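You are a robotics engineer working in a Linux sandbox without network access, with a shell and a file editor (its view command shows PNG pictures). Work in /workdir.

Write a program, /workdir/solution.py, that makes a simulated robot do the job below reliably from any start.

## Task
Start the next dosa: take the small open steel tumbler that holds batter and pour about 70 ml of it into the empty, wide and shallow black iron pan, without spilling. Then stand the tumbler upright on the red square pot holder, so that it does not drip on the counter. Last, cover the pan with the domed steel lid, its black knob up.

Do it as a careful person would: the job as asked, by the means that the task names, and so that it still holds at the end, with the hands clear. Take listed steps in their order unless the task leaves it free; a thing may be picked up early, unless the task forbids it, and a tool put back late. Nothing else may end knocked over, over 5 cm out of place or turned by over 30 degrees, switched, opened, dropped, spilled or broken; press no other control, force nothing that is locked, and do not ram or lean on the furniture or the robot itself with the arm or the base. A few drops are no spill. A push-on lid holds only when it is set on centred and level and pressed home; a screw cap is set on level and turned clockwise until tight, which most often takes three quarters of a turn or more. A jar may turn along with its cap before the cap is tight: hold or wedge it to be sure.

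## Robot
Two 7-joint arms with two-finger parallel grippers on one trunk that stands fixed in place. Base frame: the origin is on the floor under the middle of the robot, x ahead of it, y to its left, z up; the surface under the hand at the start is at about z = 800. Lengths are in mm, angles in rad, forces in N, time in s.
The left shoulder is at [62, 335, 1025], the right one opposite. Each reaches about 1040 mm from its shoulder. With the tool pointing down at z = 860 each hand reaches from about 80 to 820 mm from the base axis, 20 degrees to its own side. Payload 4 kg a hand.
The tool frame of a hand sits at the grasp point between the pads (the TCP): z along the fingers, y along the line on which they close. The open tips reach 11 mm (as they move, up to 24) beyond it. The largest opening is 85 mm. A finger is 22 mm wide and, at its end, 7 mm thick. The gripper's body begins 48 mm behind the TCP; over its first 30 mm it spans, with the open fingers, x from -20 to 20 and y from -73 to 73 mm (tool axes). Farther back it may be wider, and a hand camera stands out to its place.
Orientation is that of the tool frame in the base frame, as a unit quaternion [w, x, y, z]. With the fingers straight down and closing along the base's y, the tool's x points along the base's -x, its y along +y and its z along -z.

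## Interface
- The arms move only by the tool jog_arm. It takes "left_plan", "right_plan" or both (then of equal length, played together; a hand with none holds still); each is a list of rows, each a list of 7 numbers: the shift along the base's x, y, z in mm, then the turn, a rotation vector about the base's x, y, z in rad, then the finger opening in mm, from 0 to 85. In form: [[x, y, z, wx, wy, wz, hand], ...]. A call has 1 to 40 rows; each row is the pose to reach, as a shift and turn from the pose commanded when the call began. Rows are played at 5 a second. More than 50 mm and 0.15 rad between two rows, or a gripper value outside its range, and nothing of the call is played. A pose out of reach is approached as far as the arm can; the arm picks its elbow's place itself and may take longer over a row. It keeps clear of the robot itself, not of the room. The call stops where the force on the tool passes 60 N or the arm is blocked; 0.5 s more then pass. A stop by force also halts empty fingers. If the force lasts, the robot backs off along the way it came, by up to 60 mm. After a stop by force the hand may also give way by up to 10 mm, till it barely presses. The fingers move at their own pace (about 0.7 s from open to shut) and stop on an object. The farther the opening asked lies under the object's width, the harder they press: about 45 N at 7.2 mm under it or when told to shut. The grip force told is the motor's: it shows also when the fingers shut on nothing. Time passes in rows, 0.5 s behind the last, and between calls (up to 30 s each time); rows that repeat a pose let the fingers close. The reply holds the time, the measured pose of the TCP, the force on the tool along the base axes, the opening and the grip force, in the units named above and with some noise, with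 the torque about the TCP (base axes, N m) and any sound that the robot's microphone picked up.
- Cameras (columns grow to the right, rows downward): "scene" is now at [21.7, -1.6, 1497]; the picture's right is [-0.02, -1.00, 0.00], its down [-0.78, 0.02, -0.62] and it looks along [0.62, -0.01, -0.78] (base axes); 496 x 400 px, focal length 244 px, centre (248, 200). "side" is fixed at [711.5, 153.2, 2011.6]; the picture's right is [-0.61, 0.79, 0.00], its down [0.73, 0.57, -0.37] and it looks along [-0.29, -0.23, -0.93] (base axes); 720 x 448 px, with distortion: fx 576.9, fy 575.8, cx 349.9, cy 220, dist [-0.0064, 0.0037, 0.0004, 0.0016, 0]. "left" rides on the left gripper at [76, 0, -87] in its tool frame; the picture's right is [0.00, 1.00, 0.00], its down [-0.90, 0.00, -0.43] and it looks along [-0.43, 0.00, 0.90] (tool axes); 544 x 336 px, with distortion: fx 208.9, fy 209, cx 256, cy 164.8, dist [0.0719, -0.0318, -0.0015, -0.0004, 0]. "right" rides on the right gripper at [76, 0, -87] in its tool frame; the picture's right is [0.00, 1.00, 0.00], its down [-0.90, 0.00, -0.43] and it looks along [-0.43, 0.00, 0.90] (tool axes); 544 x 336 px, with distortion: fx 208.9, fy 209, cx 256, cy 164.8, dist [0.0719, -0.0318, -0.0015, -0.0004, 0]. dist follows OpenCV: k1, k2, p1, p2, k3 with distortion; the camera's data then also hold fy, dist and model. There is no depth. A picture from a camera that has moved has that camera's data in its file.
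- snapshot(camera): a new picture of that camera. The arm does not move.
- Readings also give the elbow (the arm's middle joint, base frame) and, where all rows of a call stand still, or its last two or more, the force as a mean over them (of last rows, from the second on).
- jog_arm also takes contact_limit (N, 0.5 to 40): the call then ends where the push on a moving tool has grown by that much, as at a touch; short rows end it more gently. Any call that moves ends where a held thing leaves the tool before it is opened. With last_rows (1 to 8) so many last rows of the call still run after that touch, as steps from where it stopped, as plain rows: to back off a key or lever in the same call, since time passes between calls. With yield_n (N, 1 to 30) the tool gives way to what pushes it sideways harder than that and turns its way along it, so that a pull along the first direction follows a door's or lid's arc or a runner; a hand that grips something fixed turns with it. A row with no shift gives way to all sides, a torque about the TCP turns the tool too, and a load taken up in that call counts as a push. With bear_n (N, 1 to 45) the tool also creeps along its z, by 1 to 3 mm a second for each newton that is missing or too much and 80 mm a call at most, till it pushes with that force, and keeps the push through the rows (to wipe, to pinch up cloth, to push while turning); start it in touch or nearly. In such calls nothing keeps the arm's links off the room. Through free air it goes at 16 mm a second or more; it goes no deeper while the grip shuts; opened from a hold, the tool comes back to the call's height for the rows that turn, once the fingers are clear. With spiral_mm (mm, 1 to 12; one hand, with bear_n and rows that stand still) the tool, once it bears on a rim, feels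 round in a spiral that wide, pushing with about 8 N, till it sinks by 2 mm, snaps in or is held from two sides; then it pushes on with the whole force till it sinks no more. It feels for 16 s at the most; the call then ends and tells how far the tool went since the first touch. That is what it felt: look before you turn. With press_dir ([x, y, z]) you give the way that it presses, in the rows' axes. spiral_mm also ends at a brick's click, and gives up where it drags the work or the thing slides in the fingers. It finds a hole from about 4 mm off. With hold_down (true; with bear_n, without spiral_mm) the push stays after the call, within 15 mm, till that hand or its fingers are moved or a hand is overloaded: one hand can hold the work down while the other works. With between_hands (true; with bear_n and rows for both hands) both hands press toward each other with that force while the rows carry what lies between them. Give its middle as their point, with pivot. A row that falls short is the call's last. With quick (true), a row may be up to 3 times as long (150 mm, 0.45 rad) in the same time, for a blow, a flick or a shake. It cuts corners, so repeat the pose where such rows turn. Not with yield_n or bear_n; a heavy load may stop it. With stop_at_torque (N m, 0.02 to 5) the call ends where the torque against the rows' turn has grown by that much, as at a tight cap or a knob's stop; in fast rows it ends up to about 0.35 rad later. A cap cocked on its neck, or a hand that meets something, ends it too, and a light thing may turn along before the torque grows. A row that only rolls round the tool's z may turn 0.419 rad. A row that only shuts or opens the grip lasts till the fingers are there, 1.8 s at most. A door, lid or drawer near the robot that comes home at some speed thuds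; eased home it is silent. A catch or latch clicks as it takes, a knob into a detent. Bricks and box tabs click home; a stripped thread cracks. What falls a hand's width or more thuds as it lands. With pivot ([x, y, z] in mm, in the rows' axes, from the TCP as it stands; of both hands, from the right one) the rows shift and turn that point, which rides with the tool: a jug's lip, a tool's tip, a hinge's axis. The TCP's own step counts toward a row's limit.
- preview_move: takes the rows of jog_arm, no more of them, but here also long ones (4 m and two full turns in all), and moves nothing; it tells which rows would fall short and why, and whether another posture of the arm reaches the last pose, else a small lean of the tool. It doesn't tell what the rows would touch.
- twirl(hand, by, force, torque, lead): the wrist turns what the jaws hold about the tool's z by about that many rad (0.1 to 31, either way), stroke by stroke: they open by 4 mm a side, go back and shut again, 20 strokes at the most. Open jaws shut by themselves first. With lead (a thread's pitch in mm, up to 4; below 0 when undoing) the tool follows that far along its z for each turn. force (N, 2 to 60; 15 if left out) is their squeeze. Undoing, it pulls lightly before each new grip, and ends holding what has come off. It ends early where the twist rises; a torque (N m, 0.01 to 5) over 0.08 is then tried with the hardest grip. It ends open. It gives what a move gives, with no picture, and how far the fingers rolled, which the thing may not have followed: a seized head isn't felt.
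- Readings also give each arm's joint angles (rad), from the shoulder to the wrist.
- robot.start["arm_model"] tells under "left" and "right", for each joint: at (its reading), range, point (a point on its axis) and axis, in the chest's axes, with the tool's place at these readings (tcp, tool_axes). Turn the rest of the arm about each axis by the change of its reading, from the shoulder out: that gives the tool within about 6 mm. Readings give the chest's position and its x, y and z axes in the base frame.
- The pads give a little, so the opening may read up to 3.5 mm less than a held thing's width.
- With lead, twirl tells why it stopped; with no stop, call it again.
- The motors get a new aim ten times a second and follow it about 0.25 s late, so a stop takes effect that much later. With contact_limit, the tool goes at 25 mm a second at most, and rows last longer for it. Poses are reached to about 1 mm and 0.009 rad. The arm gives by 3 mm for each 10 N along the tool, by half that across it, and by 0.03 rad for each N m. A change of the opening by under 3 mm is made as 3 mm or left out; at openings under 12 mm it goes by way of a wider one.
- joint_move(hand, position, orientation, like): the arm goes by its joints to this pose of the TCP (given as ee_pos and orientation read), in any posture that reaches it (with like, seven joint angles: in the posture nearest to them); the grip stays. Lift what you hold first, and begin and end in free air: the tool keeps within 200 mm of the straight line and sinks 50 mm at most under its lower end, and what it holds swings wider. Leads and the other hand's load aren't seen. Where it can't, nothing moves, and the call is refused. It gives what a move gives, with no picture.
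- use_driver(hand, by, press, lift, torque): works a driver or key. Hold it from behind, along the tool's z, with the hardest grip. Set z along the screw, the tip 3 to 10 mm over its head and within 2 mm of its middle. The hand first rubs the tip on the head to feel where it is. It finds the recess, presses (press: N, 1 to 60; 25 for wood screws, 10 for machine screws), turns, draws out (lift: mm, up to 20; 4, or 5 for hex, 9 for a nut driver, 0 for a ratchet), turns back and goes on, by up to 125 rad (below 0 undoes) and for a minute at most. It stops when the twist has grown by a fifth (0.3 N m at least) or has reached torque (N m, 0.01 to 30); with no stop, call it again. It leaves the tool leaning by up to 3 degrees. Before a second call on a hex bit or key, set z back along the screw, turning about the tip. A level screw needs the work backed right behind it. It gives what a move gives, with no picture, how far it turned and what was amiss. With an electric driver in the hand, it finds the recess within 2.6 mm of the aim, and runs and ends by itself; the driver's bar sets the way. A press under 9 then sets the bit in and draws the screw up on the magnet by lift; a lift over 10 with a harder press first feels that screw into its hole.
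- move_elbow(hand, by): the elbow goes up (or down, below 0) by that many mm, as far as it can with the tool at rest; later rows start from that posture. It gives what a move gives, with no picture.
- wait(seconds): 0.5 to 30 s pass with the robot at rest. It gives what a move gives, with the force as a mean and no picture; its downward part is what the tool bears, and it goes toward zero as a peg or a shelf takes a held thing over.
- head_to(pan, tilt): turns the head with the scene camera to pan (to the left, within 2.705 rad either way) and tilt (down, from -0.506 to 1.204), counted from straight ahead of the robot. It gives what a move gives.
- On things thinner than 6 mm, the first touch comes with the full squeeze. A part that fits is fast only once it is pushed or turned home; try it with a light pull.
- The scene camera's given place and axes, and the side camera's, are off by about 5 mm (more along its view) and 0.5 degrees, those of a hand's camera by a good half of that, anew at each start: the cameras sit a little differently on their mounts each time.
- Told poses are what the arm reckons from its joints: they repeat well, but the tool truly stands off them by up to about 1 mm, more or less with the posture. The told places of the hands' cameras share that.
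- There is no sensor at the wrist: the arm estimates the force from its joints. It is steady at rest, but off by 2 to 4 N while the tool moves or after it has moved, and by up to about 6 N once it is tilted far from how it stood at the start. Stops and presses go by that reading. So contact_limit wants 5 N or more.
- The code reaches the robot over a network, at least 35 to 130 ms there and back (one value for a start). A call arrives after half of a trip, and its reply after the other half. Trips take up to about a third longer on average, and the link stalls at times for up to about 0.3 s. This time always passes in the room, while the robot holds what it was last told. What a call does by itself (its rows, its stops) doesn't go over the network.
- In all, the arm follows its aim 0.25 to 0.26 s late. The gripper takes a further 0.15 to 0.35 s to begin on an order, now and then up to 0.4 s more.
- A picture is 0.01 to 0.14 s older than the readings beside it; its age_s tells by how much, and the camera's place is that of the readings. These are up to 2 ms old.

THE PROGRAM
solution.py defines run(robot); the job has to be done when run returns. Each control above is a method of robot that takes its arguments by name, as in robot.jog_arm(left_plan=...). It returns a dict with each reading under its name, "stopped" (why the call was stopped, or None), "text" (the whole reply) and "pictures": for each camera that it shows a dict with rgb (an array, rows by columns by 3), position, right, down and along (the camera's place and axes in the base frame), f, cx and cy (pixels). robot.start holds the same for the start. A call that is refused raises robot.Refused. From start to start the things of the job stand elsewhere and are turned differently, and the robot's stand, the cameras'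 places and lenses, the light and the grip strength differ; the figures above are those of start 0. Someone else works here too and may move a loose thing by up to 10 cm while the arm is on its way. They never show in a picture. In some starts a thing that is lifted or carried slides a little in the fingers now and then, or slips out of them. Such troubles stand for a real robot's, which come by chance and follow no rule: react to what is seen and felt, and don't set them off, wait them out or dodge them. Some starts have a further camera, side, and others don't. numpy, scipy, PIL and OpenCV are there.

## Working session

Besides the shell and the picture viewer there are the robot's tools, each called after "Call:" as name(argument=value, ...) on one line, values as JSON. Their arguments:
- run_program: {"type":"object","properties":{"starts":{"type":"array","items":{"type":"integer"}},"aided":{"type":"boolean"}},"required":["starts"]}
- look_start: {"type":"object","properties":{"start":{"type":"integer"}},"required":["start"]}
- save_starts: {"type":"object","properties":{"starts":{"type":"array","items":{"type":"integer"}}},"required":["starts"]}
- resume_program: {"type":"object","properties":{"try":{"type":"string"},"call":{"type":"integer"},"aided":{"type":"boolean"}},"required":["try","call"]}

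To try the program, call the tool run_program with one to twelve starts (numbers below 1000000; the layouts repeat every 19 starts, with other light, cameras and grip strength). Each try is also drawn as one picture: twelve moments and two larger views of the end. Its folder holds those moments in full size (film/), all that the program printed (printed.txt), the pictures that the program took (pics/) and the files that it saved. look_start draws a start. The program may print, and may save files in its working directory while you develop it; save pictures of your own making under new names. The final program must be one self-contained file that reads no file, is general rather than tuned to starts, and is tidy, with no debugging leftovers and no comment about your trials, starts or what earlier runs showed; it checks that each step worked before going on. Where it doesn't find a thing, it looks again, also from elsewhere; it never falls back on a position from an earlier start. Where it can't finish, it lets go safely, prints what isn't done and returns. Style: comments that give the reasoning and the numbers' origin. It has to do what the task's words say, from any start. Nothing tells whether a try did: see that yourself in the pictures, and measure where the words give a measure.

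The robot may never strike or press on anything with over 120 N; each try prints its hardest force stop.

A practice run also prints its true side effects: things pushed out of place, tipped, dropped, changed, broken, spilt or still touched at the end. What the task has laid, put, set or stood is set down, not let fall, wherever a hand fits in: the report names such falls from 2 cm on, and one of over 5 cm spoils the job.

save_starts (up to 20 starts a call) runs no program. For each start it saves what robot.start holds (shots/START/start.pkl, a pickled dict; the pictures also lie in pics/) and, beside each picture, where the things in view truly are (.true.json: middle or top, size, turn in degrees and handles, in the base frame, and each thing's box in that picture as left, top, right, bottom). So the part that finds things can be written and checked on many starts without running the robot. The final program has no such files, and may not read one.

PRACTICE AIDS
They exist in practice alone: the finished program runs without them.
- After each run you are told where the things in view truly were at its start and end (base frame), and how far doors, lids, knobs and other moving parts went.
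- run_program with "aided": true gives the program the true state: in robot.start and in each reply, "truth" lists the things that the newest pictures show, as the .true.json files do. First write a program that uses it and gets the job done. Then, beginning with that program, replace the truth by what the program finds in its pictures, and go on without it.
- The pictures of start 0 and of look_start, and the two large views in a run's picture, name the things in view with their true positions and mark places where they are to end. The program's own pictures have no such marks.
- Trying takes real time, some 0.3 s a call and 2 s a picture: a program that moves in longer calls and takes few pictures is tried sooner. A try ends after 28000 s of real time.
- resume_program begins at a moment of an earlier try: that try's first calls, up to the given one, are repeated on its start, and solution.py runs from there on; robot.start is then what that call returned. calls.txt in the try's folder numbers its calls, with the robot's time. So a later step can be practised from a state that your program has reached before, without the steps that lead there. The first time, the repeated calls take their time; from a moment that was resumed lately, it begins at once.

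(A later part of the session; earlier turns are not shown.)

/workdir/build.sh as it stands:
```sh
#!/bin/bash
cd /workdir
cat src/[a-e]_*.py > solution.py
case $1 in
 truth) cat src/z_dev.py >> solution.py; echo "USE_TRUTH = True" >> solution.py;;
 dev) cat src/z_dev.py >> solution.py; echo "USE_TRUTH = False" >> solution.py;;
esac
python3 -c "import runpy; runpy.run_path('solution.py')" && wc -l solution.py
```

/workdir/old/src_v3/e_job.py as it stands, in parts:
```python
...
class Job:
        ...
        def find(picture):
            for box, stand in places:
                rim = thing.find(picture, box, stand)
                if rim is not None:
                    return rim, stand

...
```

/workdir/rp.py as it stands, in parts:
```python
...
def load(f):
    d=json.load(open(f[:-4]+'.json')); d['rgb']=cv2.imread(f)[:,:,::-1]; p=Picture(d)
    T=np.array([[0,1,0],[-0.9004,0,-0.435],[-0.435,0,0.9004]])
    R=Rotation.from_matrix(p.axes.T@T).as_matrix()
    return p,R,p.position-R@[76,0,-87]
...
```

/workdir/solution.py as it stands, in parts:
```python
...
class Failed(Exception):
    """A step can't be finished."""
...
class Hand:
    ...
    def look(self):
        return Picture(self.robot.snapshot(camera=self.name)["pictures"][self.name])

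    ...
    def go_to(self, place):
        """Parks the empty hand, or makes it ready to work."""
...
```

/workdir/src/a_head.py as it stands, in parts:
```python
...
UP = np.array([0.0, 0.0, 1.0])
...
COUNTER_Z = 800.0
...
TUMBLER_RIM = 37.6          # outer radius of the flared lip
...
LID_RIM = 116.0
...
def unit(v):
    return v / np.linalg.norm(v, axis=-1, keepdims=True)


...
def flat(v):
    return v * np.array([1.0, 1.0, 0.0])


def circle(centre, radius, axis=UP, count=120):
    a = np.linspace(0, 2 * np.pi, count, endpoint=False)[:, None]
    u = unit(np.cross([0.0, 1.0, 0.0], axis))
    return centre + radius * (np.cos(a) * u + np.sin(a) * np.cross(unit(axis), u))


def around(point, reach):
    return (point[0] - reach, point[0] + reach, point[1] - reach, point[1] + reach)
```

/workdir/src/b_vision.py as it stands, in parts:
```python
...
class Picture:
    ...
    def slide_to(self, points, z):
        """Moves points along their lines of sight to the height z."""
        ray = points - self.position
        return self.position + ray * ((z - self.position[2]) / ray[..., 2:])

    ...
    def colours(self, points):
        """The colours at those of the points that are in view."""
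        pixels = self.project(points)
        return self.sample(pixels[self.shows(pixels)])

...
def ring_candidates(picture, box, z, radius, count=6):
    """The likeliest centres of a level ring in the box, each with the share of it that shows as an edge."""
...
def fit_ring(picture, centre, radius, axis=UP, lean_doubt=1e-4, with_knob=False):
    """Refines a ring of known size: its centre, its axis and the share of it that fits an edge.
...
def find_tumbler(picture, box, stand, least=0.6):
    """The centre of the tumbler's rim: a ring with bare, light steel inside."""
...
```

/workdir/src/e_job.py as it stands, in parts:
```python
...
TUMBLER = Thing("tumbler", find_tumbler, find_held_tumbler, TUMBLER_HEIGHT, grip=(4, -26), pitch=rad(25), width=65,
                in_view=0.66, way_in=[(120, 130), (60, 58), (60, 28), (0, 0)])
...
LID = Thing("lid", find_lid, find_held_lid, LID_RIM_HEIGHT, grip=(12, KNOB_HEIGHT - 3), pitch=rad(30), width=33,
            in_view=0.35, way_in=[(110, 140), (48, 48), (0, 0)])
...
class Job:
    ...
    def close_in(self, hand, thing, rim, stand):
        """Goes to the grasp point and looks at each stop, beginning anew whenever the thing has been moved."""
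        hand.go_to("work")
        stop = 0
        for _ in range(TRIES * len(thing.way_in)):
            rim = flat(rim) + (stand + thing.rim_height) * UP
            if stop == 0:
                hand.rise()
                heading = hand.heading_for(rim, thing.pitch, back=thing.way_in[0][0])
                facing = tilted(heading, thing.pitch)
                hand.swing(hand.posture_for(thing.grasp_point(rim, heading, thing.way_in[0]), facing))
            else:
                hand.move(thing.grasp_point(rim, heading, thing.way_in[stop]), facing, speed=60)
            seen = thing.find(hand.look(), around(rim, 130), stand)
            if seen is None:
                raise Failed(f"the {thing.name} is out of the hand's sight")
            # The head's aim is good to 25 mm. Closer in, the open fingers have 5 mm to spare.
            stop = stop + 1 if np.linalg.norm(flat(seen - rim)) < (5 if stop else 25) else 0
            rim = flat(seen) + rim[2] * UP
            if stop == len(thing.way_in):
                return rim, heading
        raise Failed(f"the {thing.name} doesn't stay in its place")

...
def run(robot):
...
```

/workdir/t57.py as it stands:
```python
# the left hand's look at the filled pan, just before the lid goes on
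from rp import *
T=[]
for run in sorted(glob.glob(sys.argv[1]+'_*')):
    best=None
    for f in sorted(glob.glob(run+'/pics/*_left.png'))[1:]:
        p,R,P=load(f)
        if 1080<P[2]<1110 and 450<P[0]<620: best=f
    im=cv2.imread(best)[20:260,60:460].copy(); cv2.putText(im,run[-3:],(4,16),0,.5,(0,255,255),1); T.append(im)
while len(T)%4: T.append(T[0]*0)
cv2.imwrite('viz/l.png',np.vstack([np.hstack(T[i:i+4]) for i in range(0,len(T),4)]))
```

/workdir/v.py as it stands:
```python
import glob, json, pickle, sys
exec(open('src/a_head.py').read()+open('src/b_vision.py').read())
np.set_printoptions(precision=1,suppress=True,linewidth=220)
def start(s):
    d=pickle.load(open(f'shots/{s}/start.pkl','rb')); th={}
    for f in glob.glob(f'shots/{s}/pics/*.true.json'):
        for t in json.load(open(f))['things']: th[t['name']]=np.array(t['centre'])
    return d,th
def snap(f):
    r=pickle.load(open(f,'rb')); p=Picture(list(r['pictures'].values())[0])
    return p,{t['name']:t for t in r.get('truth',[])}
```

Call:
run_program(starts=[200,201,202,203,204,205,206,207,208,209])

```text
start 200: the program ran to its end; ended at 213 s after 119 calls; force stops 0; side effects: none; picture: runs/043_start200/film.png
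truly, at the start (base frame, mm): steel tumbler middle [236.0, 47.0, 848.0], turned -164.0 degrees; iron dosa pan middle [779.0, -79.0, 954.0], turned -101.0 degrees; pot holder middle [316.0, 372.0, 806.0], turned -5.0 degrees; steel pan lid middle [336.0, -154.0, 832.0], turned -82.0 degrees; right burner knob middle [588.0, -74.0, 881.0], turned to 0.0 degrees (shut 0.0, open 170.0); dinner plate middle [649.0, 128.0, 922.0], turned -90.0 degrees; ragi dosa middle [651.0, 131.0, 916.0], its own corners [[620.0, 221.0, 917.0], [557.0, 120.0, 911.0], [661.0, 37.0, 914.0], [745.0, 132.0, 916.0]], 100% lying open
truly, at the end (base frame, mm): steel tumbler middle [317.0, 360.0, 858.0], turned 150.0 degrees; iron dosa pan middle [779.0, -79.0, 954.0], turned -101.0 degrees; pot holder middle [316.0, 372.0, 806.0], turned -5.0 degrees; steel pan lid middle [781.0, -80.0, 993.0], turned -17.0 degrees; lid middle [690.0, -495.0, 1079.0], turned 180.0 degrees
truly, parts that move: right burner knob turns from 0 (shut) to 170 (open) degrees: 0 at the start, 0 to 0 on the way, 0 at the end; middle burner knob turns from 0 (shut) to 170 (open) degrees: 0 at the start, 0 to 0 on the way, 0 at the end; left pot cupboard door turns from 0 (shut) to 108 (open) degrees: 0 at the start, 0 to 0 on the way, 0 at the end; left burner knob turns from 0 (shut) to 170 (open) degrees: 0 at the start, 0 to 0 on the way, 0 at the end
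Poured about 70 ml.
Done: the batter is poured, the tumbler stands on the pot holder and the pan is covered.

start 201: the program ran to its end; ended at 219 s after 120 calls; force stops 0; side effects: none; picture: runs/043_start201/film.png
truly, at the start (base frame, mm): steel tumbler middle [299.0, 33.0, 848.0], turned -141.0 degrees; iron dosa pan middle [779.0, -79.0, 954.0], turned -101.0 degrees; pot holder middle [432.0, 445.0, 806.0], turned 150.0 degrees; steel pan lid middle [342.0, -221.0, 832.0], turned -92.0 degrees; dinner plate middle [650.0, 128.0, 922.0], turned -90.0 degrees; ragi dosa middle [651.0, 131.0, 916.0], its own corners [[620.0, 221.0, 917.0], [557.0, 120.0, 911.0], [661.0, 37.0, 914.0], [745.0, 132.0, 916.0]], 100% lying open; right burner knob middle [588.0, -75.0, 881.0], turned to 0.0 degrees (shut 0.0, open 170.0)
truly, at the end (base frame, mm): steel tumbler middle [442.0, 459.0, 858.0], turned 177.0 degrees; iron dosa pan middle [779.0, -79.0, 954.0], turned -101.0 degrees; pot holder middle [431.0, 444.0, 806.0], turned 150.0 degrees; steel pan lid middle [780.0, -80.0, 993.0], turned -32.0 degrees; lid middle [690.0, -495.0, 1079.0], turned 180.0 degrees
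truly, parts that move: right burner knob turns from 0 (shut) to 170 (open) degrees: 0 at the start, 0 to 0 on the way, 0 at the end; middle burner knob turns from 0 (shut) to 170 (open) degrees: 0 at the start, 0 to 0 on the way, 0 at the end; left pot cupboard door turns from 0 (shut) to 108 (open) degrees: 0 at the start, 0 to 0 on the way, 0 at the end; left burner knob turns from 0 (shut) to 170 (open) degrees: 0 at the start, 0 to 0 on the way, 0 at the end; right pot cupboard door turns from 0 (shut) to 108 (open) degrees: 0 at the start, 0 to 0 on the way, 0 at the end
Poured about 70 ml.
Done: the batter is poured, the tumbler stands on the pot holder and the pan is covered.

start 202: the program ran to its end; ended at 209 s after 121 calls; force stops 0; side effects: none; picture: runs/043_start202/film.png
truly, at the start (base frame, mm): steel tumbler middle [284.0, 94.0, 848.0], turned -159.0 degrees; iron dosa pan middle [779.0, -29.0, 954.0], turned -101.0 degrees; pot holder middle [346.0, 288.0, 806.0], turned -18.0 degrees; steel pan lid middle [346.0, -107.0, 832.0], turned 178.0 degrees; right burner knob middle [588.0, -24.0, 881.0], turned to 0.0 degrees (shut 0.0, open 170.0); dinner plate middle [649.0, 178.0, 922.0], turned -90.0 degrees; ragi dosa middle [651.0, 181.0, 916.0], its own corners [[620.0, 271.0, 917.0], [557.0, 170.0, 911.0], [661.0, 87.0, 914.0], [745.0, 182.0, 916.0]], 100% lying open; oil spoon middle [565.0, -250.0, 807.0], turned 82.0 degrees; tongs middle [515.0, -325.0, 815.0], turned -87.0 degrees
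truly, at the end (base frame, mm): steel tumbler middle [339.0, 276.0, 858.0], turned -180.0 degrees; iron dosa pan middle [779.0, -29.0, 954.0], turned -101.0 degrees; pot holder middle [346.0, 287.0, 806.0], turned -18.0 degrees; steel pan lid middle [778.0, -29.0, 993.0], turned -114.0 degrees
truly, parts that move: right burner knob turns from 0 (shut) to 170 (open) degrees: 0 at the start, 0 to 0 on the way, 0 at the end; middle burner knob turns from 0 (shut) to 170 (open) degrees: 0 at the start, 0 to 0 on the way, 0 at the end; left pot cupboard door turns from 0 (shut) to 108 (open) degrees: 0 at the start, 0 to 0 on the way, 0 at the end; left burner knob turns from 0 (shut) to 170 (open) degrees: 0 at the start, 0 to 0 on the way, 0 at the end
Poured about 70 ml.
Done: the batter is poured, the tumbler stands on the pot holder and the pan is covered.

start 203: the program ran to its end; ended at 366 s after 195 calls; force stops 0; side effects: none; picture: runs/043_start203/film.png
truly, at the start (base frame, mm): steel tumbler middle [280.0, 201.0, 848.0], turned -127.0 degrees; iron dosa pan middle [779.0, -79.0, 954.0], turned -101.0 degrees; pot holder middle [361.0, 373.0, 806.0], turned -4.0 degrees; steel pan lid middle [321.0, -197.0, 832.0], turned 16.0 degrees; right burner knob middle [588.0, -75.0, 881.0], turned to 0.0 degrees (shut 0.0, open 170.0); dinner plate middle [650.0, 128.0, 922.0], turned -90.0 degrees; ragi dosa middle [651.0, 131.0, 916.0], its own corners [[620.0, 221.0, 917.0], [557.0, 120.0, 911.0], [661.0, 37.0, 914.0], [745.0, 132.0, 916.0]], 100% lying open
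truly, at the end (base frame, mm): steel tumbler middle [354.0, 371.0, 858.0], turned -164.0 degrees; iron dosa pan middle [779.0, -79.0, 954.0], turned -101.0 degrees; pot holder middle [361.0, 374.0, 806.0], turned -4.0 degrees; steel pan lid middle [780.0, -80.0, 993.0], turned 80.0 degrees; lid middle [690.0, -495.0, 1079.0], turned 180.0 degrees
truly, parts that move: right burner knob turns from 0 (shut) to 170 (open) degrees: 0 at the start, 0 to 0 on the way, 0 at the end; left burner knob turns from 0 (shut) to 170 (open) degrees: 0 at the start, 0 to 0 on the way, 0 at the end; middle burner knob turns from 0 (shut) to 170 (open) degrees: 0 at the start, 0 to 0 on the way, 0 at the end; left pot cupboard door turns from 0 (shut) to 108 (open) degrees: 0 at the start, 0 to 0 on the way, 0 at the end; right pot cupboard door turns from 0 (shut) to 108 (open) degrees: 0 at the start, 0 to 0 on the way, 0 at the end
Trying again, since the tumbler had slid in the fingers and needs a new grip.
Trying again, since the tumbler had slid in the fingers and needs a new grip.
Poured about 68 ml.
Done: the batter is poured, the tumbler stands on the pot holder and the pan is covered.

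start 204: the program ran to its end; ended at 248 s after 132 calls; force stops 0; side effects: none; picture: runs/043_start204/film.png
truly, at the start (base frame, mm): steel tumbler middle [255.0, 182.0, 848.0], turned -107.0 degrees; iron dosa pan middle [779.0, -79.0, 954.0], turned -101.0 degrees; pot holder middle [449.0, 251.0, 806.0], turned -96.0 degrees; steel pan lid middle [319.0, -98.0, 832.0], turned -84.0 degrees; dinner plate middle [650.0, 128.0, 922.0], turned -90.0 degrees; ragi dosa middle [651.0, 131.0, 916.0], its own corners [[620.0, 221.0, 917.0], [557.0, 120.0, 911.0], [661.0, 37.0, 914.0], [745.0, 132.0, 916.0]], 100% lying open; right burner knob middle [588.0, -75.0, 881.0], turned to 0.0 degrees (shut 0.0, open 170.0); left burner knob middle [588.0, 383.0, 881.0], turned to 0.0 degrees (shut 0.0, open 170.0)
truly, at the end (base frame, mm): steel tumbler middle [442.0, 240.0, 859.0], turned -139.0 degrees; iron dosa pan middle [779.0, -79.0, 954.0], turned -101.0 degrees; pot holder middle [449.0, 250.0, 806.0], turned -96.0 degrees; steel pan lid middle [779.0, -80.0, 993.0], turned -17.0 degrees; lid middle [690.0, -495.0, 1079.0], turned 180.0 degrees
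truly, parts that move: right burner knob turns from 0 (shut) to 170 (open) degrees: 0 at the start, 0 to 0 on the way, 0 at the end; left burner knob turns from 0 (shut) to 170 (open) degrees: 0 at the start, 0 to 0 on the way, 0 at the end; middle burner knob turns from 0 (shut) to 170 (open) degrees: 0 at the start, 0 to 0 on the way, 0 at the end; left pot cupboard door turns from 0 (shut) to 108 (open) degrees: 0 at the start, 0 to 0 on the way, 0 at the end
Trying again, since the tumbler is out of the hand's sight.
Poured about 70 ml.
Done: the batter is poured, the tumbler stands on the pot holder and the pan is covered.

start 205: the program ran to its end; ended at 286 s after 158 calls; force stops 0; side effects: none; picture: runs/043_start205/film.png
truly, at the start (base frame, mm): steel tumbler middle [350.0, 107.0, 848.0], turned 154.0 degrees; iron dosa pan middle [779.0, -79.0, 954.0], turned -101.0 degrees; pot holder middle [447.0, 381.0, 806.0], turned 85.0 degrees; steel pan lid middle [307.0, -167.0, 832.0], turned 70.0 degrees; right burner knob middle [588.0, -74.0, 881.0], turned to 0.0 degrees (shut 0.0, open 170.0); left burner knob middle [588.0, 383.0, 881.0], turned to 0.0 degrees (shut 0.0, open 170.0); dinner plate middle [649.0, 128.0, 922.0], turned -90.0 degrees; ragi dosa middle [651.0, 131.0, 916.0], its own corners [[620.0, 221.0, 917.0], [557.0, 120.0, 911.0], [661.0, 37.0, 914.0], [745.0, 132.0, 916.0]], 100% lying open
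truly, at the end (base frame, mm): steel tumbler middle [465.0, 368.0, 858.0], turned 112.0 degrees; iron dosa pan middle [779.0, -79.0, 954.0], turned -101.0 degrees; pot holder middle [447.0, 381.0, 806.0], turned 85.0 degrees; steel pan lid middle [780.0, -79.0, 993.0], turned 136.0 degrees; lid middle [690.0, -495.0, 1079.0], turned 180.0 degrees
truly, parts that move: right burner knob turns from 0 (shut) to 170 (open) degrees: 0 at the start, 0 to 0 on the way, 0 at the end; left burner knob turns from 0 (shut) to 170 (open) degrees: 0 at the start, 0 to 0 on the way, 0 at the end; middle burner knob turns from 0 (shut) to 170 (open) degrees: 0 at the start, 0 to 0 on the way, 0 at the end; left pot cupboard door turns from 0 (shut) to 108 (open) degrees: 0 at the start, 0 to 0 on the way, 0 at the end
Trying again, since the tumbler had slid in the fingers and needs a new grip.
Poured about 70 ml.
Done: the batter is poured, the tumbler stands on the pot holder and the pan is covered.

start 206: the program ran to its end; ended at 296 s after 154 calls; force stops 0; side effects: none; picture: runs/043_start206/film.png
truly, at the start (base frame, mm): steel tumbler middle [288.0, -7.0, 848.0], turned -43.0 degrees; iron dosa pan middle [779.0, -79.0, 954.0], turned -101.0 degrees; pot holder middle [453.0, 326.0, 806.0], turned -40.0 degrees; steel pan lid middle [299.0, -358.0, 832.0], turned -93.0 degrees; dinner plate middle [649.0, 128.0, 922.0], turned -90.0 degrees; ragi dosa middle [651.0, 131.0, 916.0], its own corners [[620.0, 221.0, 917.0], [557.0, 120.0, 911.0], [661.0, 37.0, 914.0], [745.0, 132.0, 916.0]], 100% lying open; right burner knob middle [588.0, -74.0, 881.0], turned to 0.0 degrees (shut 0.0, open 170.0); oil spoon middle [565.0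, -300.0, 807.0], turned 82.0 degrees; tongs middle [515.0, -375.0, 815.0], turned -87.0 degrees
truly, at the end (base frame, mm): steel tumbler middle [448.0, 319.0, 858.0], turned -95.0 degrees; iron dosa pan middle [779.0, -79.0, 954.0], turned -101.0 degrees; pot holder middle [453.0, 326.0, 806.0], turned -40.0 degrees; steel pan lid middle [781.0, -80.0, 993.0], turned -54.0 degrees; lid middle [690.0, -495.0, 1079.0], turned 180.0 degrees
truly, parts that move: right burner knob turns from 0 (shut) to 170 (open) degrees: 0 at the start, 0 to 0 on the way, 0 at the end; middle burner knob turns from 0 (shut) to 170 (open) degrees: 0 at the start, 0 to 0 on the way, 0 at the end; left pot cupboard door turns from 0 (shut) to 108 (open) degrees: 0 at the start, 0 to 0 on the way, 0 at the end; left burner knob turns from 0 (shut) to 170 (open) degrees: 0 at the start, 0 to 0 on the way, 0 at the end; right pot cupboard door turns from 0 (shut) to 108 (open) degrees: 0 at the start, 0 to 0 on the way, 0 at the end
Trying again, since the tumbler had slid in the fingers and needs a new grip.
Poured about 70 ml.
Done: the batter is poured, the tumbler stands on the pot holder and the pan is covered.

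start 207: the program ran to its end; ended at 375 s after 191 calls; force stops 0; side effects: none; picture: runs/043_start207/film.png
truly, at the start (base frame, mm): steel tumbler middle [237.0, 169.0, 848.0], turned 51.0 degrees; iron dosa pan middle [779.0, -79.0, 954.0], turned -101.0 degrees; pot holder middle [398.0, 359.0, 806.0], turned -61.0 degrees; steel pan lid middle [399.0, -74.0, 832.0], turned -83.0 degrees; right burner knob middle [588.0, -74.0, 881.0], turned to 0.0 degrees (shut 0.0, open 170.0); dinner plate middle [649.0, 128.0, 922.0], turned -90.0 degrees; ragi dosa middle [651.0, 131.0, 916.0], its own corners [[620.0, 221.0, 917.0], [557.0, 120.0, 911.0], [661.0, 37.0, 914.0], [745.0, 132.0, 916.0]], 100% lying open
truly, at the end (base frame, mm): steel tumbler middle [396.0, 353.0, 859.0], turned 13.0 degrees; iron dosa pan middle [779.0, -79.0, 954.0], turned -101.0 degrees; pot holder middle [398.0, 359.0, 806.0], turned -61.0 degrees; steel pan lid middle [781.0, -81.0, 993.0], turned -25.0 degrees; lid middle [690.0, -495.0, 1079.0], turned 180.0 degrees
truly, parts that move: right burner knob turns from 0 (shut) to 170 (open) degrees: 0 at the start, 0 to 0 on the way, 0 at the end; middle burner knob turns from 0 (shut) to 170 (open) degrees: 0 at the start, 0 to 0 on the way, 0 at the end; left burner knob turns from 0 (shut) to 170 (open) degrees: 0 at the start, 0 to 0 on the way, 0 at the end; left pot cupboard door turns from 0 (shut) to 108 (open) degrees: 0 at the start, 0 to 0 on the way, 0 at the end
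Trying again, since the tumbler had slid in the fingers and needs a new grip.
Trying again, since the tumbler had slid in the fingers and needs a new grip.
Poured about 70 ml.
Done: the batter is poured, the tumbler stands on the pot holder and the pan is covered.

start 208: the program ran to its end; ended at 213 s after 121 calls; force stops 0; side effects: none; picture: runs/043_start208/film.png
truly, at the start (base frame, mm): steel tumbler middle [381.0, 135.0, 848.0], turned 179.0 degrees; iron dosa pan middle [779.0, -29.0, 954.0], turned -101.0 degrees; pot holder middle [294.0, 296.0, 806.0], turned 10.0 degrees; steel pan lid middle [296.0, -257.0, 832.0], turned -8.0 degrees; dinner plate middle [650.0, 178.0, 922.0], turned -90.0 degrees; ragi dosa middle [651.0, 181.0, 916.0], its own corners [[620.0, 271.0, 917.0], [558.0, 170.0, 911.0], [661.0, 87.0, 914.0], [745.0, 182.0, 916.0]], 100% lying open; right burner knob middle [588.0, -25.0, 881.0], turned to 0.0 degrees (shut 0.0, open 170.0); left burner knob middle [588.0, 433.0, 881.0], turned to 0.0 degrees (shut 0.0, open 170.0); tongs middle [515.0, -325.0, 815.0], turned -87.0 degrees; oil spoon middle [565.0, -250.0, 807.0], turned 82.0 degrees
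truly, at the end (base frame, mm): steel tumbler middle [293.0, 279.0, 858.0], turned 169.0 degrees; iron dosa pan middle [779.0, -29.0, 954.0], turned -101.0 degrees; pot holder middle [294.0, 296.0, 806.0], turned 10.0 degrees; steel pan lid middle [778.0, -29.0, 993.0], turned 56.0 degrees
truly, parts that move: right burner knob turns from 0 (shut) to 170 (open) degrees: 0 at the start, 0 to 0 on the way, 0 at the end; left burner knob turns from 0 (shut) to 170 (open) degrees: 0 at the start, 0 to 0 on the way, 0 at the end; middle burner knob turns from 0 (shut) to 170 (open) degrees: 0 at the start, 0 to 0 on the way, 0 at the end; left pot cupboard door turns from 0 (shut) to 108 (open) degrees: 0 at the start, 0 to 0 on the way, 0 at the end; right pot cupboard door turns from 0 (shut) to 108 (open) degrees: 0 at the start, 0 to 0 on the way, 0 at the end
Poured about 70 ml.
Done: the batter is poured, the tumbler stands on the pot holder and the pan is covered.

start 209: the program ran to its end; ended at 212 s after 117 calls; force stops 0; side effects: none; picture: runs/043_start209/film.png
truly, at the start (base frame, mm): steel tumbler middle [438.0, -3.0, 848.0], turned 107.0 degrees; iron dosa pan middle [779.0, -79.0, 954.0], turned -101.0 degrees; pot holder middle [386.0, 297.0, 806.0], turned 159.0 degrees; steel pan lid middle [327.0, -220.0, 832.0], turned 88.0 degrees; dinner plate middle [650.0, 128.0, 922.0], turned -90.0 degrees; ragi dosa middle [651.0, 131.0, 916.0], its own corners [[620.0, 221.0, 917.0], [557.0, 120.0, 911.0], [661.0, 37.0, 914.0], [745.0, 132.0, 916.0]], 100% lying open; right burner knob middle [588.0, -75.0, 881.0], turned to 0.0 degrees (shut 0.0, open 170.0)
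truly, at the end (base frame, mm): steel tumbler middle [386.0, 315.0, 858.0], turned 88.0 degrees; iron dosa pan middle [779.0, -79.0, 954.0], turned -101.0 degrees; pot holder middle [386.0, 297.0, 806.0], turned 159.0 degrees; steel pan lid middle [781.0, -80.0, 993.0], turned 146.0 degrees; lid middle [690.0, -495.0, 1079.0], turned 180.0 degrees
truly, parts that move: right burner knob turns from 0 (shut) to 170 (open) degrees: 0 at the start, 0 to 0 on the way, 0 at the end; middle burner knob turns from 0 (shut) to 170 (open) degrees: 0 at the start, 0 to 0 on the way, 0 at the end; left burner knob turns from 0 (shut) to 170 (open) degrees: 0 at the start, 0 to 0 on the way, 0 at the end; right pot cupboard door turns from 0 (shut) to 108 (open) degrees: 0 at the start, 0 to 0 on the way, 0 at the end; left pot cupboard door turns from 0 (shut) to 108 (open) degrees: 0 at the start, 0 to 0 on the way, 0 at the end
Poured about 71 ml.
Done: the batter is poured, the tumbler stands on the pot holder and the pan is covered.
```

```bash
cd /workdir && python3 drips.py viz/drips.png runs/043_* >/dev/null; OMP_NUM_THREADS=1 python3 rp2.py runs/043_start* | cut -c1-260; python3 t57.py runs/043 | tail -3; ls runs/043_start204/pics | head -14; head -24 runs/043_start204/calls.txt; cat t58.py
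```

```text
200 | g h22 100 | r h23 97/100 v0.58 | tilt 73.7 | r h22 37/38 v0.59 | tilt 76.4 | r h22 29/31 v0.60
201 | g h24 108 | r h25 107/110 v0.58 | tilt 72.0 | r h24 46/49 v0.58 | tilt 74.3 | r h24 38/40 v0.58
202 | g h24 119 | r h25 119/120 v0.61 | tilt 69.1 | r h24 56/57 v0.61 | tilt 71.3 | r h24 50/49 v0.61
203 | g h27 125 | r h27 134/125 v0.27 | g h26 125 | r h20 136/123 v0.38 | g h27 124 | r h29 139/123 v0.52 | tilt 67.5 | r h31 67/55 v0.53 | tilt 70.3 | r h34 57/58 v0.50
204 | g h18 111 | r h18 108/111 v0.62 | tilt 70.8 | r h19 46/51 v0.62 | tilt 73.6 | r h19 37/41 v0.62
205 | g h25 126 | r h35 133/125 v0.41 | g h26 124 | r h31 126/124 v0.51 | tilt 67.5 | r h31 61/62 v0.51 | tilt 69.6 | r h36 49/55 v0.46
206 | g h21 113 | r h27 112/117 v0.31 | g h21 113 | r h21 112/113 v0.59 | tilt 70.6 | r h21 49/51 v0.59 | tilt 72.8 | r h21 40/43 v0.59
207 | g h25 122 | r h26 131/122 v0.28 | g h24 122 | r h40 129/122 v0.36 | g h25 122 | r h25 119/121 v0.60 | tilt 68.6 | r h29 57/60 v0.62 | tilt 70.6 | r h29 49/53 v0.62
208 | g h25 111 | r h17 113/111 v0.43 | tilt 71.6 | r h17 47/48 v0.43 | tilt 74.0 | r h17 39/41 v0.42
209 | g h24 128 | r h27 145/128 v0.54 | tilt 66.7 | r h26 65/70 v0.53 | tilt 69.1 | r h26 55/57 v0.53
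000_left.json
000_left.png
000_right.json
000_right.png
000_scene.json
000_scene.png
000_side.json
000_side.png
006_scene.json
006_scene.png
007_scene.json
007_scene.png
011_right.json
011_right.png
1 8.7 s joint_move
2 16.6 s joint_move
3 17.9 s head_to
4 18.0 s snapshot
5 18.2 s snapshot
6 23.4 s joint_move
7 26.6 s joint_move
8 26.7 s snapshot
9 30.3 s jog_arm
10 30.4 s snapshot
11 32.0 s jog_arm
12 32.1 s snapshot
13 34.8 s jog_arm
14 34.9 s snapshot
15 37.9 s jog_arm
16 41.1 s joint_move
17 47.1 s joint_move
18 48.1 s head_to
19 48.2 s snapshot
20 48.5 s snapshot
21 53.7 s joint_move
22 57.1 s joint_move
23 57.1 s snapshot
24 60.8 s jog_arm
from rp2 import *
run=sys.argv[1]
for f,kind,p,c,a,h in frames2(run):
    _,R,P=load(f); a2=R.T@a
    print(f[-13:-10],kind,P.round(),'pitch %.1f'%np.degrees(np.arcsin(-R[2,2])),'rim',R.T@(c-P),'piv %.1f'%(np.degrees(np.arctan2(-a2[2],a2[0]))-25),'tilt %.1f'%np.degrees(np.arccos(a[2])))
```

View /workdir/viz/drips.png

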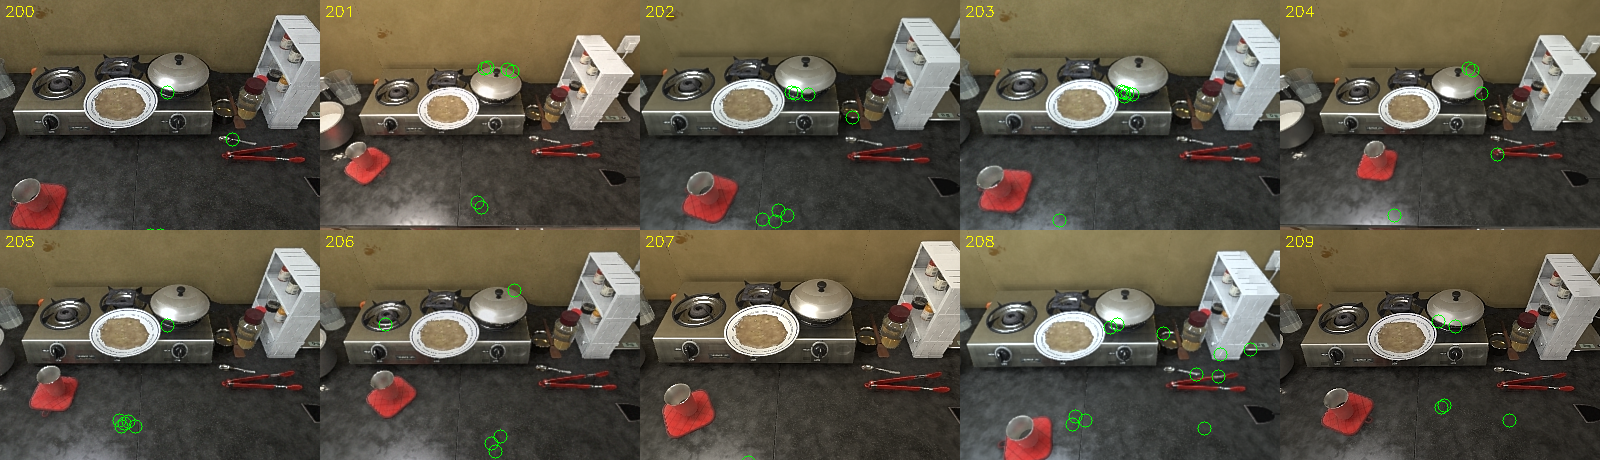

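View /workdir/viz/l.png

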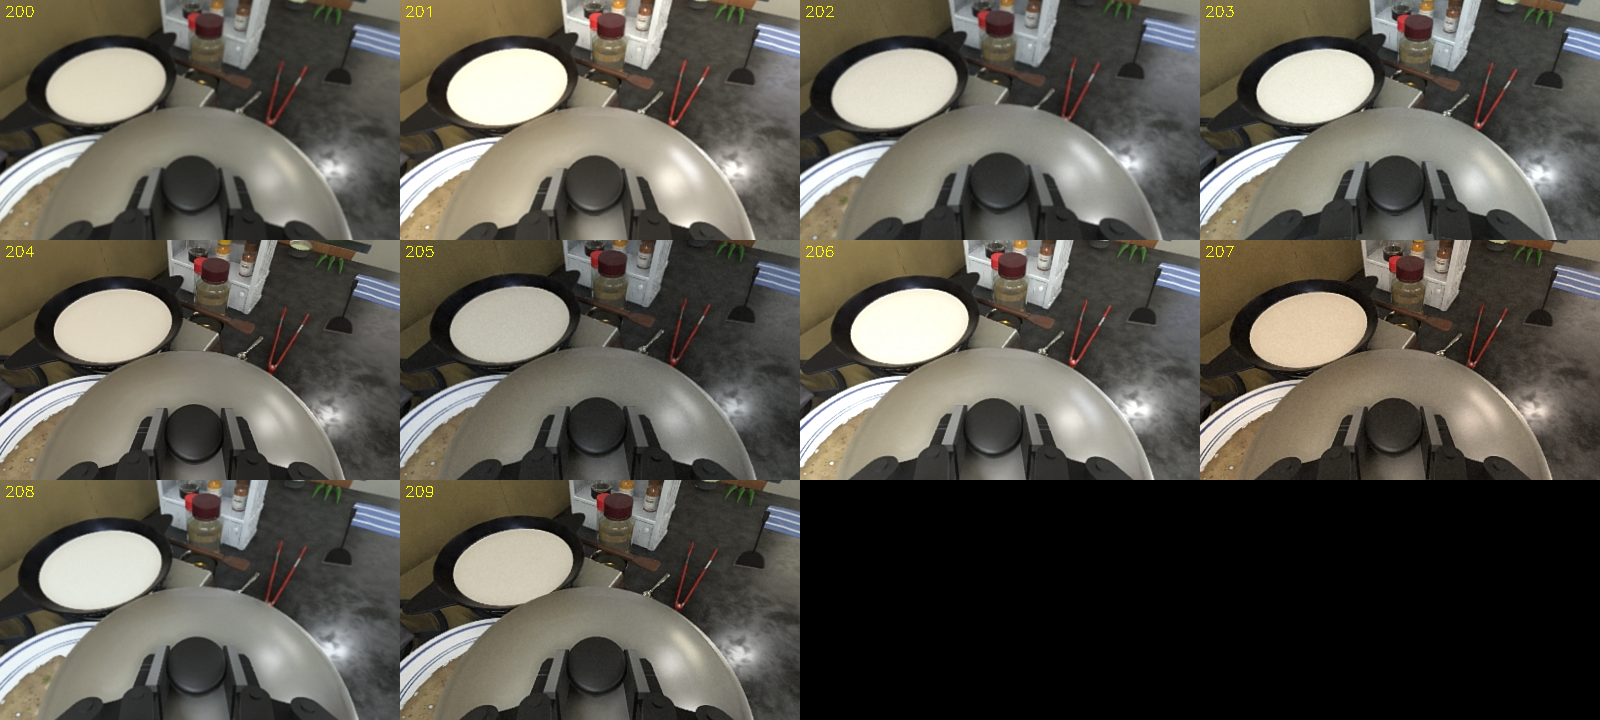

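```bash
cd /workdir && cat > t69.py <<'E'
from rp import *
import cv2
fs=[f for f in sorted(glob.glob('runs/043_start204/pics/*_right.png')) if '/000_' not in f][:8]
ims=[]
for f in fs:
    p,R,P=load(f); T=np.array([255,182,895.5])
    c=find_tumbler(p,around(T,130),COUNTER_Z)
    print(f[-13:],P.round(),c, 'from truth',fit_ring(p,T,TUMBLER_RIM)[::2], [(x.round(),round(float(s),2)) for x,s in ring_candidates(p,around(T,130),895.5,TUMBLER_RIM)[:2]])
    ins=p.colours(circle(T,0.8*TUMBLER_RIM)); print('   inside',np.percentile(ins.mean(-1),25),np.median(ins,0))
    ims.append(p.rgb[...,::-1].astype(np.uint8))
cv2.imwrite('viz/s204.png',np.vstack([np.hstack(ims[:4]),np.hstack(ims[4:8])]))
E
python3 t69.py
```

```text
011_right.png [288.  65. 997.] [250.7 191.6 888. ] from truth (array([250.7, 191.6, 888. ]), np.float64(0.9666666666666667)) [(array([252., 185., 896.]), 0.63), (array([321.,  97., 896.]), 0.43)]
   inside 117.04977 [139.7 134.9 122.7]
014_right.png [265. 134. 925.] [250.9 192.1 886.9] from truth (array([251.4, 191.4, 887.7]), np.float64(0.8666666666666667)) [(array([254., 185., 896.]), 0.46), (array([270., 142., 896.]), 0.4)]
   inside 119.682915 [131.7 127.  117.2]
016_right.png [266. 134. 895.] [250.9 192.  886.9] from truth (array([252.7, 187.7, 890.4]), np.float64(0.625)) [(array([360., 181., 896.]), 0.48), (array([254., 182., 896.]), 0.45)]
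   inside 119.34219 [141.1 137.7 127.3]
018_right.png [251. 192. 868.] None from truth (array([254.1, 182.8, 895.8]), np.float64(0.3416666666666667)) [(array([252., 184., 896.]), 0.43), (array([198., 287., 896.]), 0.31)]
   inside 82.49424 [124.8 118.9 107.3]
030_right.png [289.  66. 997.] [250.3 193.4 888.3] from truth (array([250.3, 193.4, 888.3]), np.float64(0.9583333333333334)) [(array([252., 187., 896.]), 0.63), (array([321.,  97., 896.]), 0.44)]
   inside 110.33117 [125.5 120.  106.8]
033_right.png [265. 136. 924.] [250.3 194.1 886.8] from truth (array([257.1, 180.4, 901.4]), np.float64(0.325)) [(array([254., 187., 896.]), 0.43), (array([270., 143., 896.]), 0.41)]
   inside 111.03694 [132.8 128.3 119. ]
035_right.png [266. 137. 895.] [250.2 194.3 886.9] from truth (array([253.9, 183.6, 895.4]), np.float64(0.38333333333333336)) [(array([359., 184., 896.]), 0.47), (array([252., 185., 896.]), 0.46)]
   inside 107.94139 [130.4 126.7 116.2]
037_right.png [250. 194. 868.] None from truth (array([254.8, 181.7, 898.4]), np.float64(0.31666666666666665)) [(array([252., 185., 896.]), 0.43), (array([197., 289., 896.]), 0.32)]
   inside 85.911514 [122.9 118.7 107.8]
```

```bash
cd /workdir && cat > t70.py <<'E'
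from rp import *
import pickle, json
from multiprocessing import Pool
TR={}
for k in range(19):
    for f in glob.glob('shots/%d/pics/*.true.json'%k)+glob.glob('shots/%d/pics/*.true.json'%(k+19)):
        j=json.load(open(f)); j=j if isinstance(j,list) else j.get('things',j)
        for t in j:
            if t['name'] in('steel tumbler','steel pan lid'): TR[k,t['name']]=np.array(t['centre'],float)
def one(run):
    n=int(run.split('start')[1]); out=[]
    for cam,name,z,rad_,pz in (('right','steel tumbler',895.5,TUMBLER_RIM,(985,1010)),('left','steel pan lid',802,LID_RIM,(985,1010))):
        if (n%19,name) not in TR: continue
        T=flat(TR[n%19,name])+z*UP
        for f in sorted(glob.glob(run+'/pics/*_%s.png'%cam)):
            if '/000_' in f: continue
            p,R,P=load(f)
            if not pz[0]<P[2]<pz[1]: break
            fits=[fit_ring(p,c,rad_) for h in (-12,-6,0,6,12) for c,s in ring_candidates(p,around(T,25),z+h,rad_,1)]
            if fits:
                c,_,sh=max(fits,key=lambda f:f[2])
                fw=unit(flat(R[:,2])); out.append((n,cam,p.axes@(c-T),np.array([fw@(c-T),np.cross(UP,fw)@(c-T),(c-T)[2]]),sh))
            break
    return out
if __name__=='__main__':
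    runs={int(r.split('start')[1]):r for r in sorted(glob.glob('runs/0[1-4]*_start*')) if len(glob.glob(r+'/pics/*_right.png'))>8 and r[5:8]>='015'}
    res=[x for o in Pool(8).map(one,list(runs.values())) for x in o]
    pickle.dump(res,open('camerr.pkl','wb'))
    for cam in('right','left'):
        r=[x for x in res if x[1]==cam and x[4]>.5]; E=np.array([x[2] for x in r]); F=np.array([x[3] for x in r])
        print(cam,len(r),'camera axes mean',E.mean(0),'sd',E.std(0),'max',np.abs(E).max(0)); print('   fwd/left/up mean',F.mean(0),'sd',F.std(0),'max',np.abs(F).max(0),'slope fwd~up',np.polyfit(F[:,2],F[:,0],1), 'resid',np.std(F[:,0]-np.polyval(np.polyfit(F[:,2],F[:,0],1),F[:,2])))
        for x in sorted(r,key=lambda x:-abs(x[2][2]))[:6]: print('   ',x[0],x[2].round(1),x[3].round(1),'%.2f'%x[4])
E
OMP_NUM_THREADS=1 python3 t70.py
```

```text
right 113 camera axes mean [-0.8 -0.9 -0.7] sd [2.1 1.9 3.9] max [ 6.8  5.6 12.5]
   fwd/left/up mean [0.2 0.8 1.1] sd [2.9 2.1 3.2] max [10.4  6.8  7.8] slope fwd~up [-0.5  0.8] resid 2.2941781457140995
    204 [-1.6 -3.3 12.5] [10.4  1.6 -7.6] 0.97
    145 [ -1.7   1.2 -10.3] [-7.4  1.7  7.2] 0.72
    36 [-1.6 -0.8 -8.6] [-4.9  1.6  7.1] 0.97
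    165 [ 2.1  0.6 -8.1] [-5.6 -2.1  5.9] 0.94
    157 [-1.6 -0.9  8. ] [ 5.8  1.6 -5.6] 0.95
    104 [-0.   0.5 -7.9] [-5.4  0.   5.8] 0.82
left 113 camera axes mean [-0.6 -1.  -1.1] sd [2.2 2.2 3.6] max [6.5 5.3 9.3]
   fwd/left/up mean [0.2 0.6 1.5] sd [2.8 2.2 3.2] max [7.6 6.5 9. ] slope fwd~up [-0.4  0.7] resid 2.522413542226007
    104 [-0.6  2.8 -9.3] [-7.6  0.6  6.1] 0.90
    25 [-0.1 -2.3 -8.9] [-3.2  0.1  8.7] 0.88
    36 [ 0.2 -2.5 -8.6] [-2.8 -0.2  8.5] 0.94
    132 [-1.2 -3.   8.6] [ 7.4  1.2 -5.3] 0.95
    114 [-0.6 -4.1 -8.1] [-1.2  0.6  9. ] 1.00
    143 [ 1.9  0.9 -7.4] [-4.9 -1.9  5.6] 0.93
```

```bash
cd /workdir && cat > t71.py <<'E'
from t70 import *
def one(run):
    n=int(run.split('start')[1]); out=[]
    for cam,name,thing in (('right','steel tumbler',TUMBLER),('left','steel pan lid',LID)):
        z=COUNTER_Z+thing.rim_height; T=flat(TR[n%19,name])+z*UP
        fs=[f for f in sorted(glob.glob(run+'/pics/*_%s.png'%cam)) if '/000_' not in f]
        L=[load(f) for f in fs[:len(thing.way_in)+1]]
        if len(L)<=len(thing.way_in) or not 985<L[0][2][2]<1010 or L[-2][2][2]>875: continue
        fw=unit(flat(L[0][1][:,2])); r=[]
        for mode in (0,1):
            se=0; o=[]; rim=T+[3,-2,0]
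            for i,(p,R,P) in enumerate(L):
                c=thing.find(p,around(rim,130 if i<len(L)-1 else 30),COUNTER_Z+se*mode)
                if c is None: o.append([np.nan]*2); continue
                se=c[2]-z
                if mode: c=(c+p.slide_to(c,z))/2
                rim=flat(c)+z*UP; o.append([fw@(c-T),se])
            r.append(o)
        out.append((n,cam,np.array(r)))
    return out
if __name__=='__main__':
    runs={int(r.split('start')[1]):r for r in sorted(glob.glob('runs/0[1-4]*_start*')) if len(glob.glob(r+'/pics/*_right.png'))>8 and r[5:8]>='015'}
    res=[x for o in Pool(8).map(one,list(runs.values())) for x in o]
    for cam in('right','left'):
        N=[x[0] for x in res if x[1]==cam]; A=np.array([x[2] for x in res if x[1]==cam])
        for m in(0,1):
            print(cam,len(A),'mode',m,'none',np.isnan(A[:,m,:,0]).sum(0),'fwd sd',np.nanstd(A[:,m,:,0],0),'mean',np.nanmean(A[:,m,:,0],0),'max',np.nanmax(np.abs(A[:,m,:,0]),0),'dz jump max',np.nanmax(np.abs(np.diff(A[:,m,:,1],axis=1)),0))
        for n,a in zip(N,A):
            if np.nanmax(np.abs(a[0,:,1]-a[1,:,1]))>1.5 or np.isnan(a[:,:-1]).any(): print('  ',n,'dz old',a[0,:,1].round(1),'new',a[1,:,1].round(1))
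E
time OMP_NUM_THREADS=1 python3 t71.py
```

```text
multiprocessing.pool.RemoteTraceback: 
"""
Traceback (most recent call last):
  File "/workdir/t71.py", line 4, in one
    for cam,name,thing in (('right','steel tumbler',TUMBLER),('left','steel pan lid',LID)):
                                                    ^^^^^^^
NameError: name 'TUMBLER' is not defined
"""

The above exception was the direct cause of the following exception:

Traceback (most recent call last):
  File "/workdir/t71.py", line 23, in <module>
    res=[x for o in Pool(8).map(one,list(runs.values())) for x in o]
                    ~~~~~~~~~~~^^^^^^^^^^^^^^^^^^^^^^^^^
NameError: name 'TUMBLER' is not defined

real	0m0.535s
user	0m0.467s
sys	0m0.086s
```

```bash
cd /workdir && sed -i 's/^from t70 import \*/from t70 import *\nfrom solution import TUMBLER, LID/' t71.py && time OMP_NUM_THREADS=1 python3 t71.py
```

```text
right 111 mode 0 none [0 0 0 1 0] fwd sd [2.9 2.7 2.6 2.4 2.7] mean [0.2 0.4 0.2 0.5 1. ] max [10.4 10.9 10.7  6.1 12.2] dz jump max [8.2 1.1 1.2 0.7]
right 111 mode 1 none [0 0 0 0 0] fwd sd [2.4 2.2 2.1 2.3 2.3] mean [0.7 0.7 0.6 0.7 1.1] max [ 7.3  7.7  6.7 10.4  9.2] dz jump max [8.2 1.1 1.2 1.7]
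   204 dz old [-7.5 -8.6 -8.6  nan -7.2] new [-7.5 -8.6 -8.6 -9.  -7.3]
left 111 mode 0 none [0 0 0 0] fwd sd [2.8 2.8 2.9 2.8] mean [0.1 0.5 0.8 1.1] max [7.6 8.4 7.8 7.9] dz jump max [6.3 5.  4.4]
left 111 mode 1 none [0 0 0 0] fwd sd [2.6 2.6 2.6 2.6] mean [0.6 0.6 0.8 1. ] max [6.  7.7 6.6 6.6] dz jump max [4.9 5.2 4.9]
   25 dz old [8.7 3.7 6.3 6.1] new [8.7 7.2 6.3 6.1]
   36 dz old [8.5 8.  7.8 4.1] new [8.5 8.  4.4 3.8]
   103 dz old [-3.3 -3.8 -3.7 -3.7] new [-3.3 -6.3 -3.7 -3.7]
   122 dz old [7.2 6.  5.1 5. ] new [7.2 3.6 5.1 5. ]
   139 dz old [-3.2 -3.5 -4.8 -4.7] new [-3.2 -5.9 -4.6 -4.7]
   145 dz old [-1.8 -2.5 -3.2 -2.7] new [-1.8 -2.5 -7.7 -2.7]
   172 dz old [-3.1 -4.7 -5.9 -5.9] new [-3.1 -5.  -7.7 -5.9]
   179 dz old [2.7 1.5 0.2 0. ] new [ 2.7 -1.1  0.1  0. ]
real	3m21.020s
user	6m26.481s
sys	0m8.300s
```

```bash
cd /workdir && sed -i 's/COUNTER_Z+se\*mode/COUNTER_Z+se*mode\/2/; /if mode: c=(c+p.slide_to/d' t71.py && time OMP_NUM_THREADS=1 python3 t71.py
```

```text
right 111 mode 0 none [0 0 0 1 0] fwd sd [2.9 2.7 2.6 2.4 2.7] mean [0.2 0.4 0.2 0.5 1. ] max [10.4 10.9 10.7  6.1 12.2] dz jump max [8.2 1.1 1.2 0.7]
right 111 mode 1 none [0 0 0 0 0] fwd sd [2.9 2.7 2.6 2.7 2.7] mean [0.2 0.4 0.2 0.6 1. ] max [10.4 10.9 10.8 13.  12.2] dz jump max [8.2 1.1 1.2 1.8]
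   204 dz old [-7.5 -8.6 -8.6  nan -7.2] new [-7.5 -8.6 -8.6 -9.  -7.2]
left 111 mode 0 none [0 0 0 0] fwd sd [2.8 2.8 2.9 2.8] mean [0.1 0.5 0.8 1.1] max [7.6 8.4 7.8 7.9] dz jump max [6.3 5.  4.4]
left 111 mode 1 none [0 0 0 0] fwd sd [2.8 2.9 2.8 2.9] mean [0.1 0.4 0.8 1.2] max [7.6 8.  7.5 7.9] dz jump max [3.8 5.  5.7]
   25 dz old [8.7 3.7 6.3 6.1] new [8.7 7.2 6.3 6.2]
   36 dz old [8.5 8.  7.8 4.1] new [8.5 8.  4.9 3.8]
   103 dz old [-3.3 -3.8 -3.7 -3.7] new [-3.3 -6.2 -3.7 -3.7]
   112 dz old [5.  3.4 1.9 1.5] new [ 5.   3.4  1.8 -2.2]
   123 dz old [6.4 2.7 4.5 5. ] new [6.4 5.2 4.5 5. ]
   153 dz old [-3.2 -3.9 -5.3 -4.8] new [-3.2 -3.9 -5.3 -6.5]
   158 dz old [7.3 1.  3.4 3.6] new [7.3 5.  3.4 3.5]
   162 dz old [-0.3 -1.2 -1.7 -1.9] new [-0.3 -1.2 -1.7 -7.4]
   179 dz old [2.7 1.5 0.2 0. ] new [ 2.7 -1.1  0.2  0. ]
real	3m17.001s
user	6m18.045s
sys	0m8.356s
```

```bash
cd /workdir && python3 - <<'E'
p='src/e_job.py'; s=open(p).read()
old='''            seen = thing.find(hand.look(), around(rim, 130), stand)
            if seen is None:
                raise Failed(f"the {thing.name} is out of the hand's sight")
'''
new='''            # A camera that sits off its told place sees the thing too high or too low at every stop alike.
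            # The search follows that only halfway, so that one poor fit can't lead it astray.
            seen = thing.find(hand.look(), around(rim, 130), stand + too_high / 2)
            if seen is None:
                raise Failed(f"the {thing.name} is out of the hand's sight")
            too_high = seen[2] - rim[2]
'''
assert old in s
s=s.replace(old,new).replace('''        hand.go_to("work")
        stop = 0
''','''        hand.go_to("work")
        stop, too_high = 0, 0.0
''')
open(p,'w').write(s)
E
./build.sh && awk 'length>120' solution.py; diff old/final_v5.py solution.py; cp solution.py old/final_v6.py
```

```text
1097 solution.py
852c852
<         stop = 0
---
>         stop, too_high = 0, 0.0
862c862,864
<             seen = thing.find(hand.look(), around(rim, 130), stand)
---
>             # A camera that sits off its told place sees the thing too high or too low at every stop alike.
>             # The search follows that only halfway, so that one poor fit can't lead it astray.
>             seen = thing.find(hand.look(), around(rim, 130), stand + too_high / 2)
864a867
>             too_high = seen[2] - rim[2]
```

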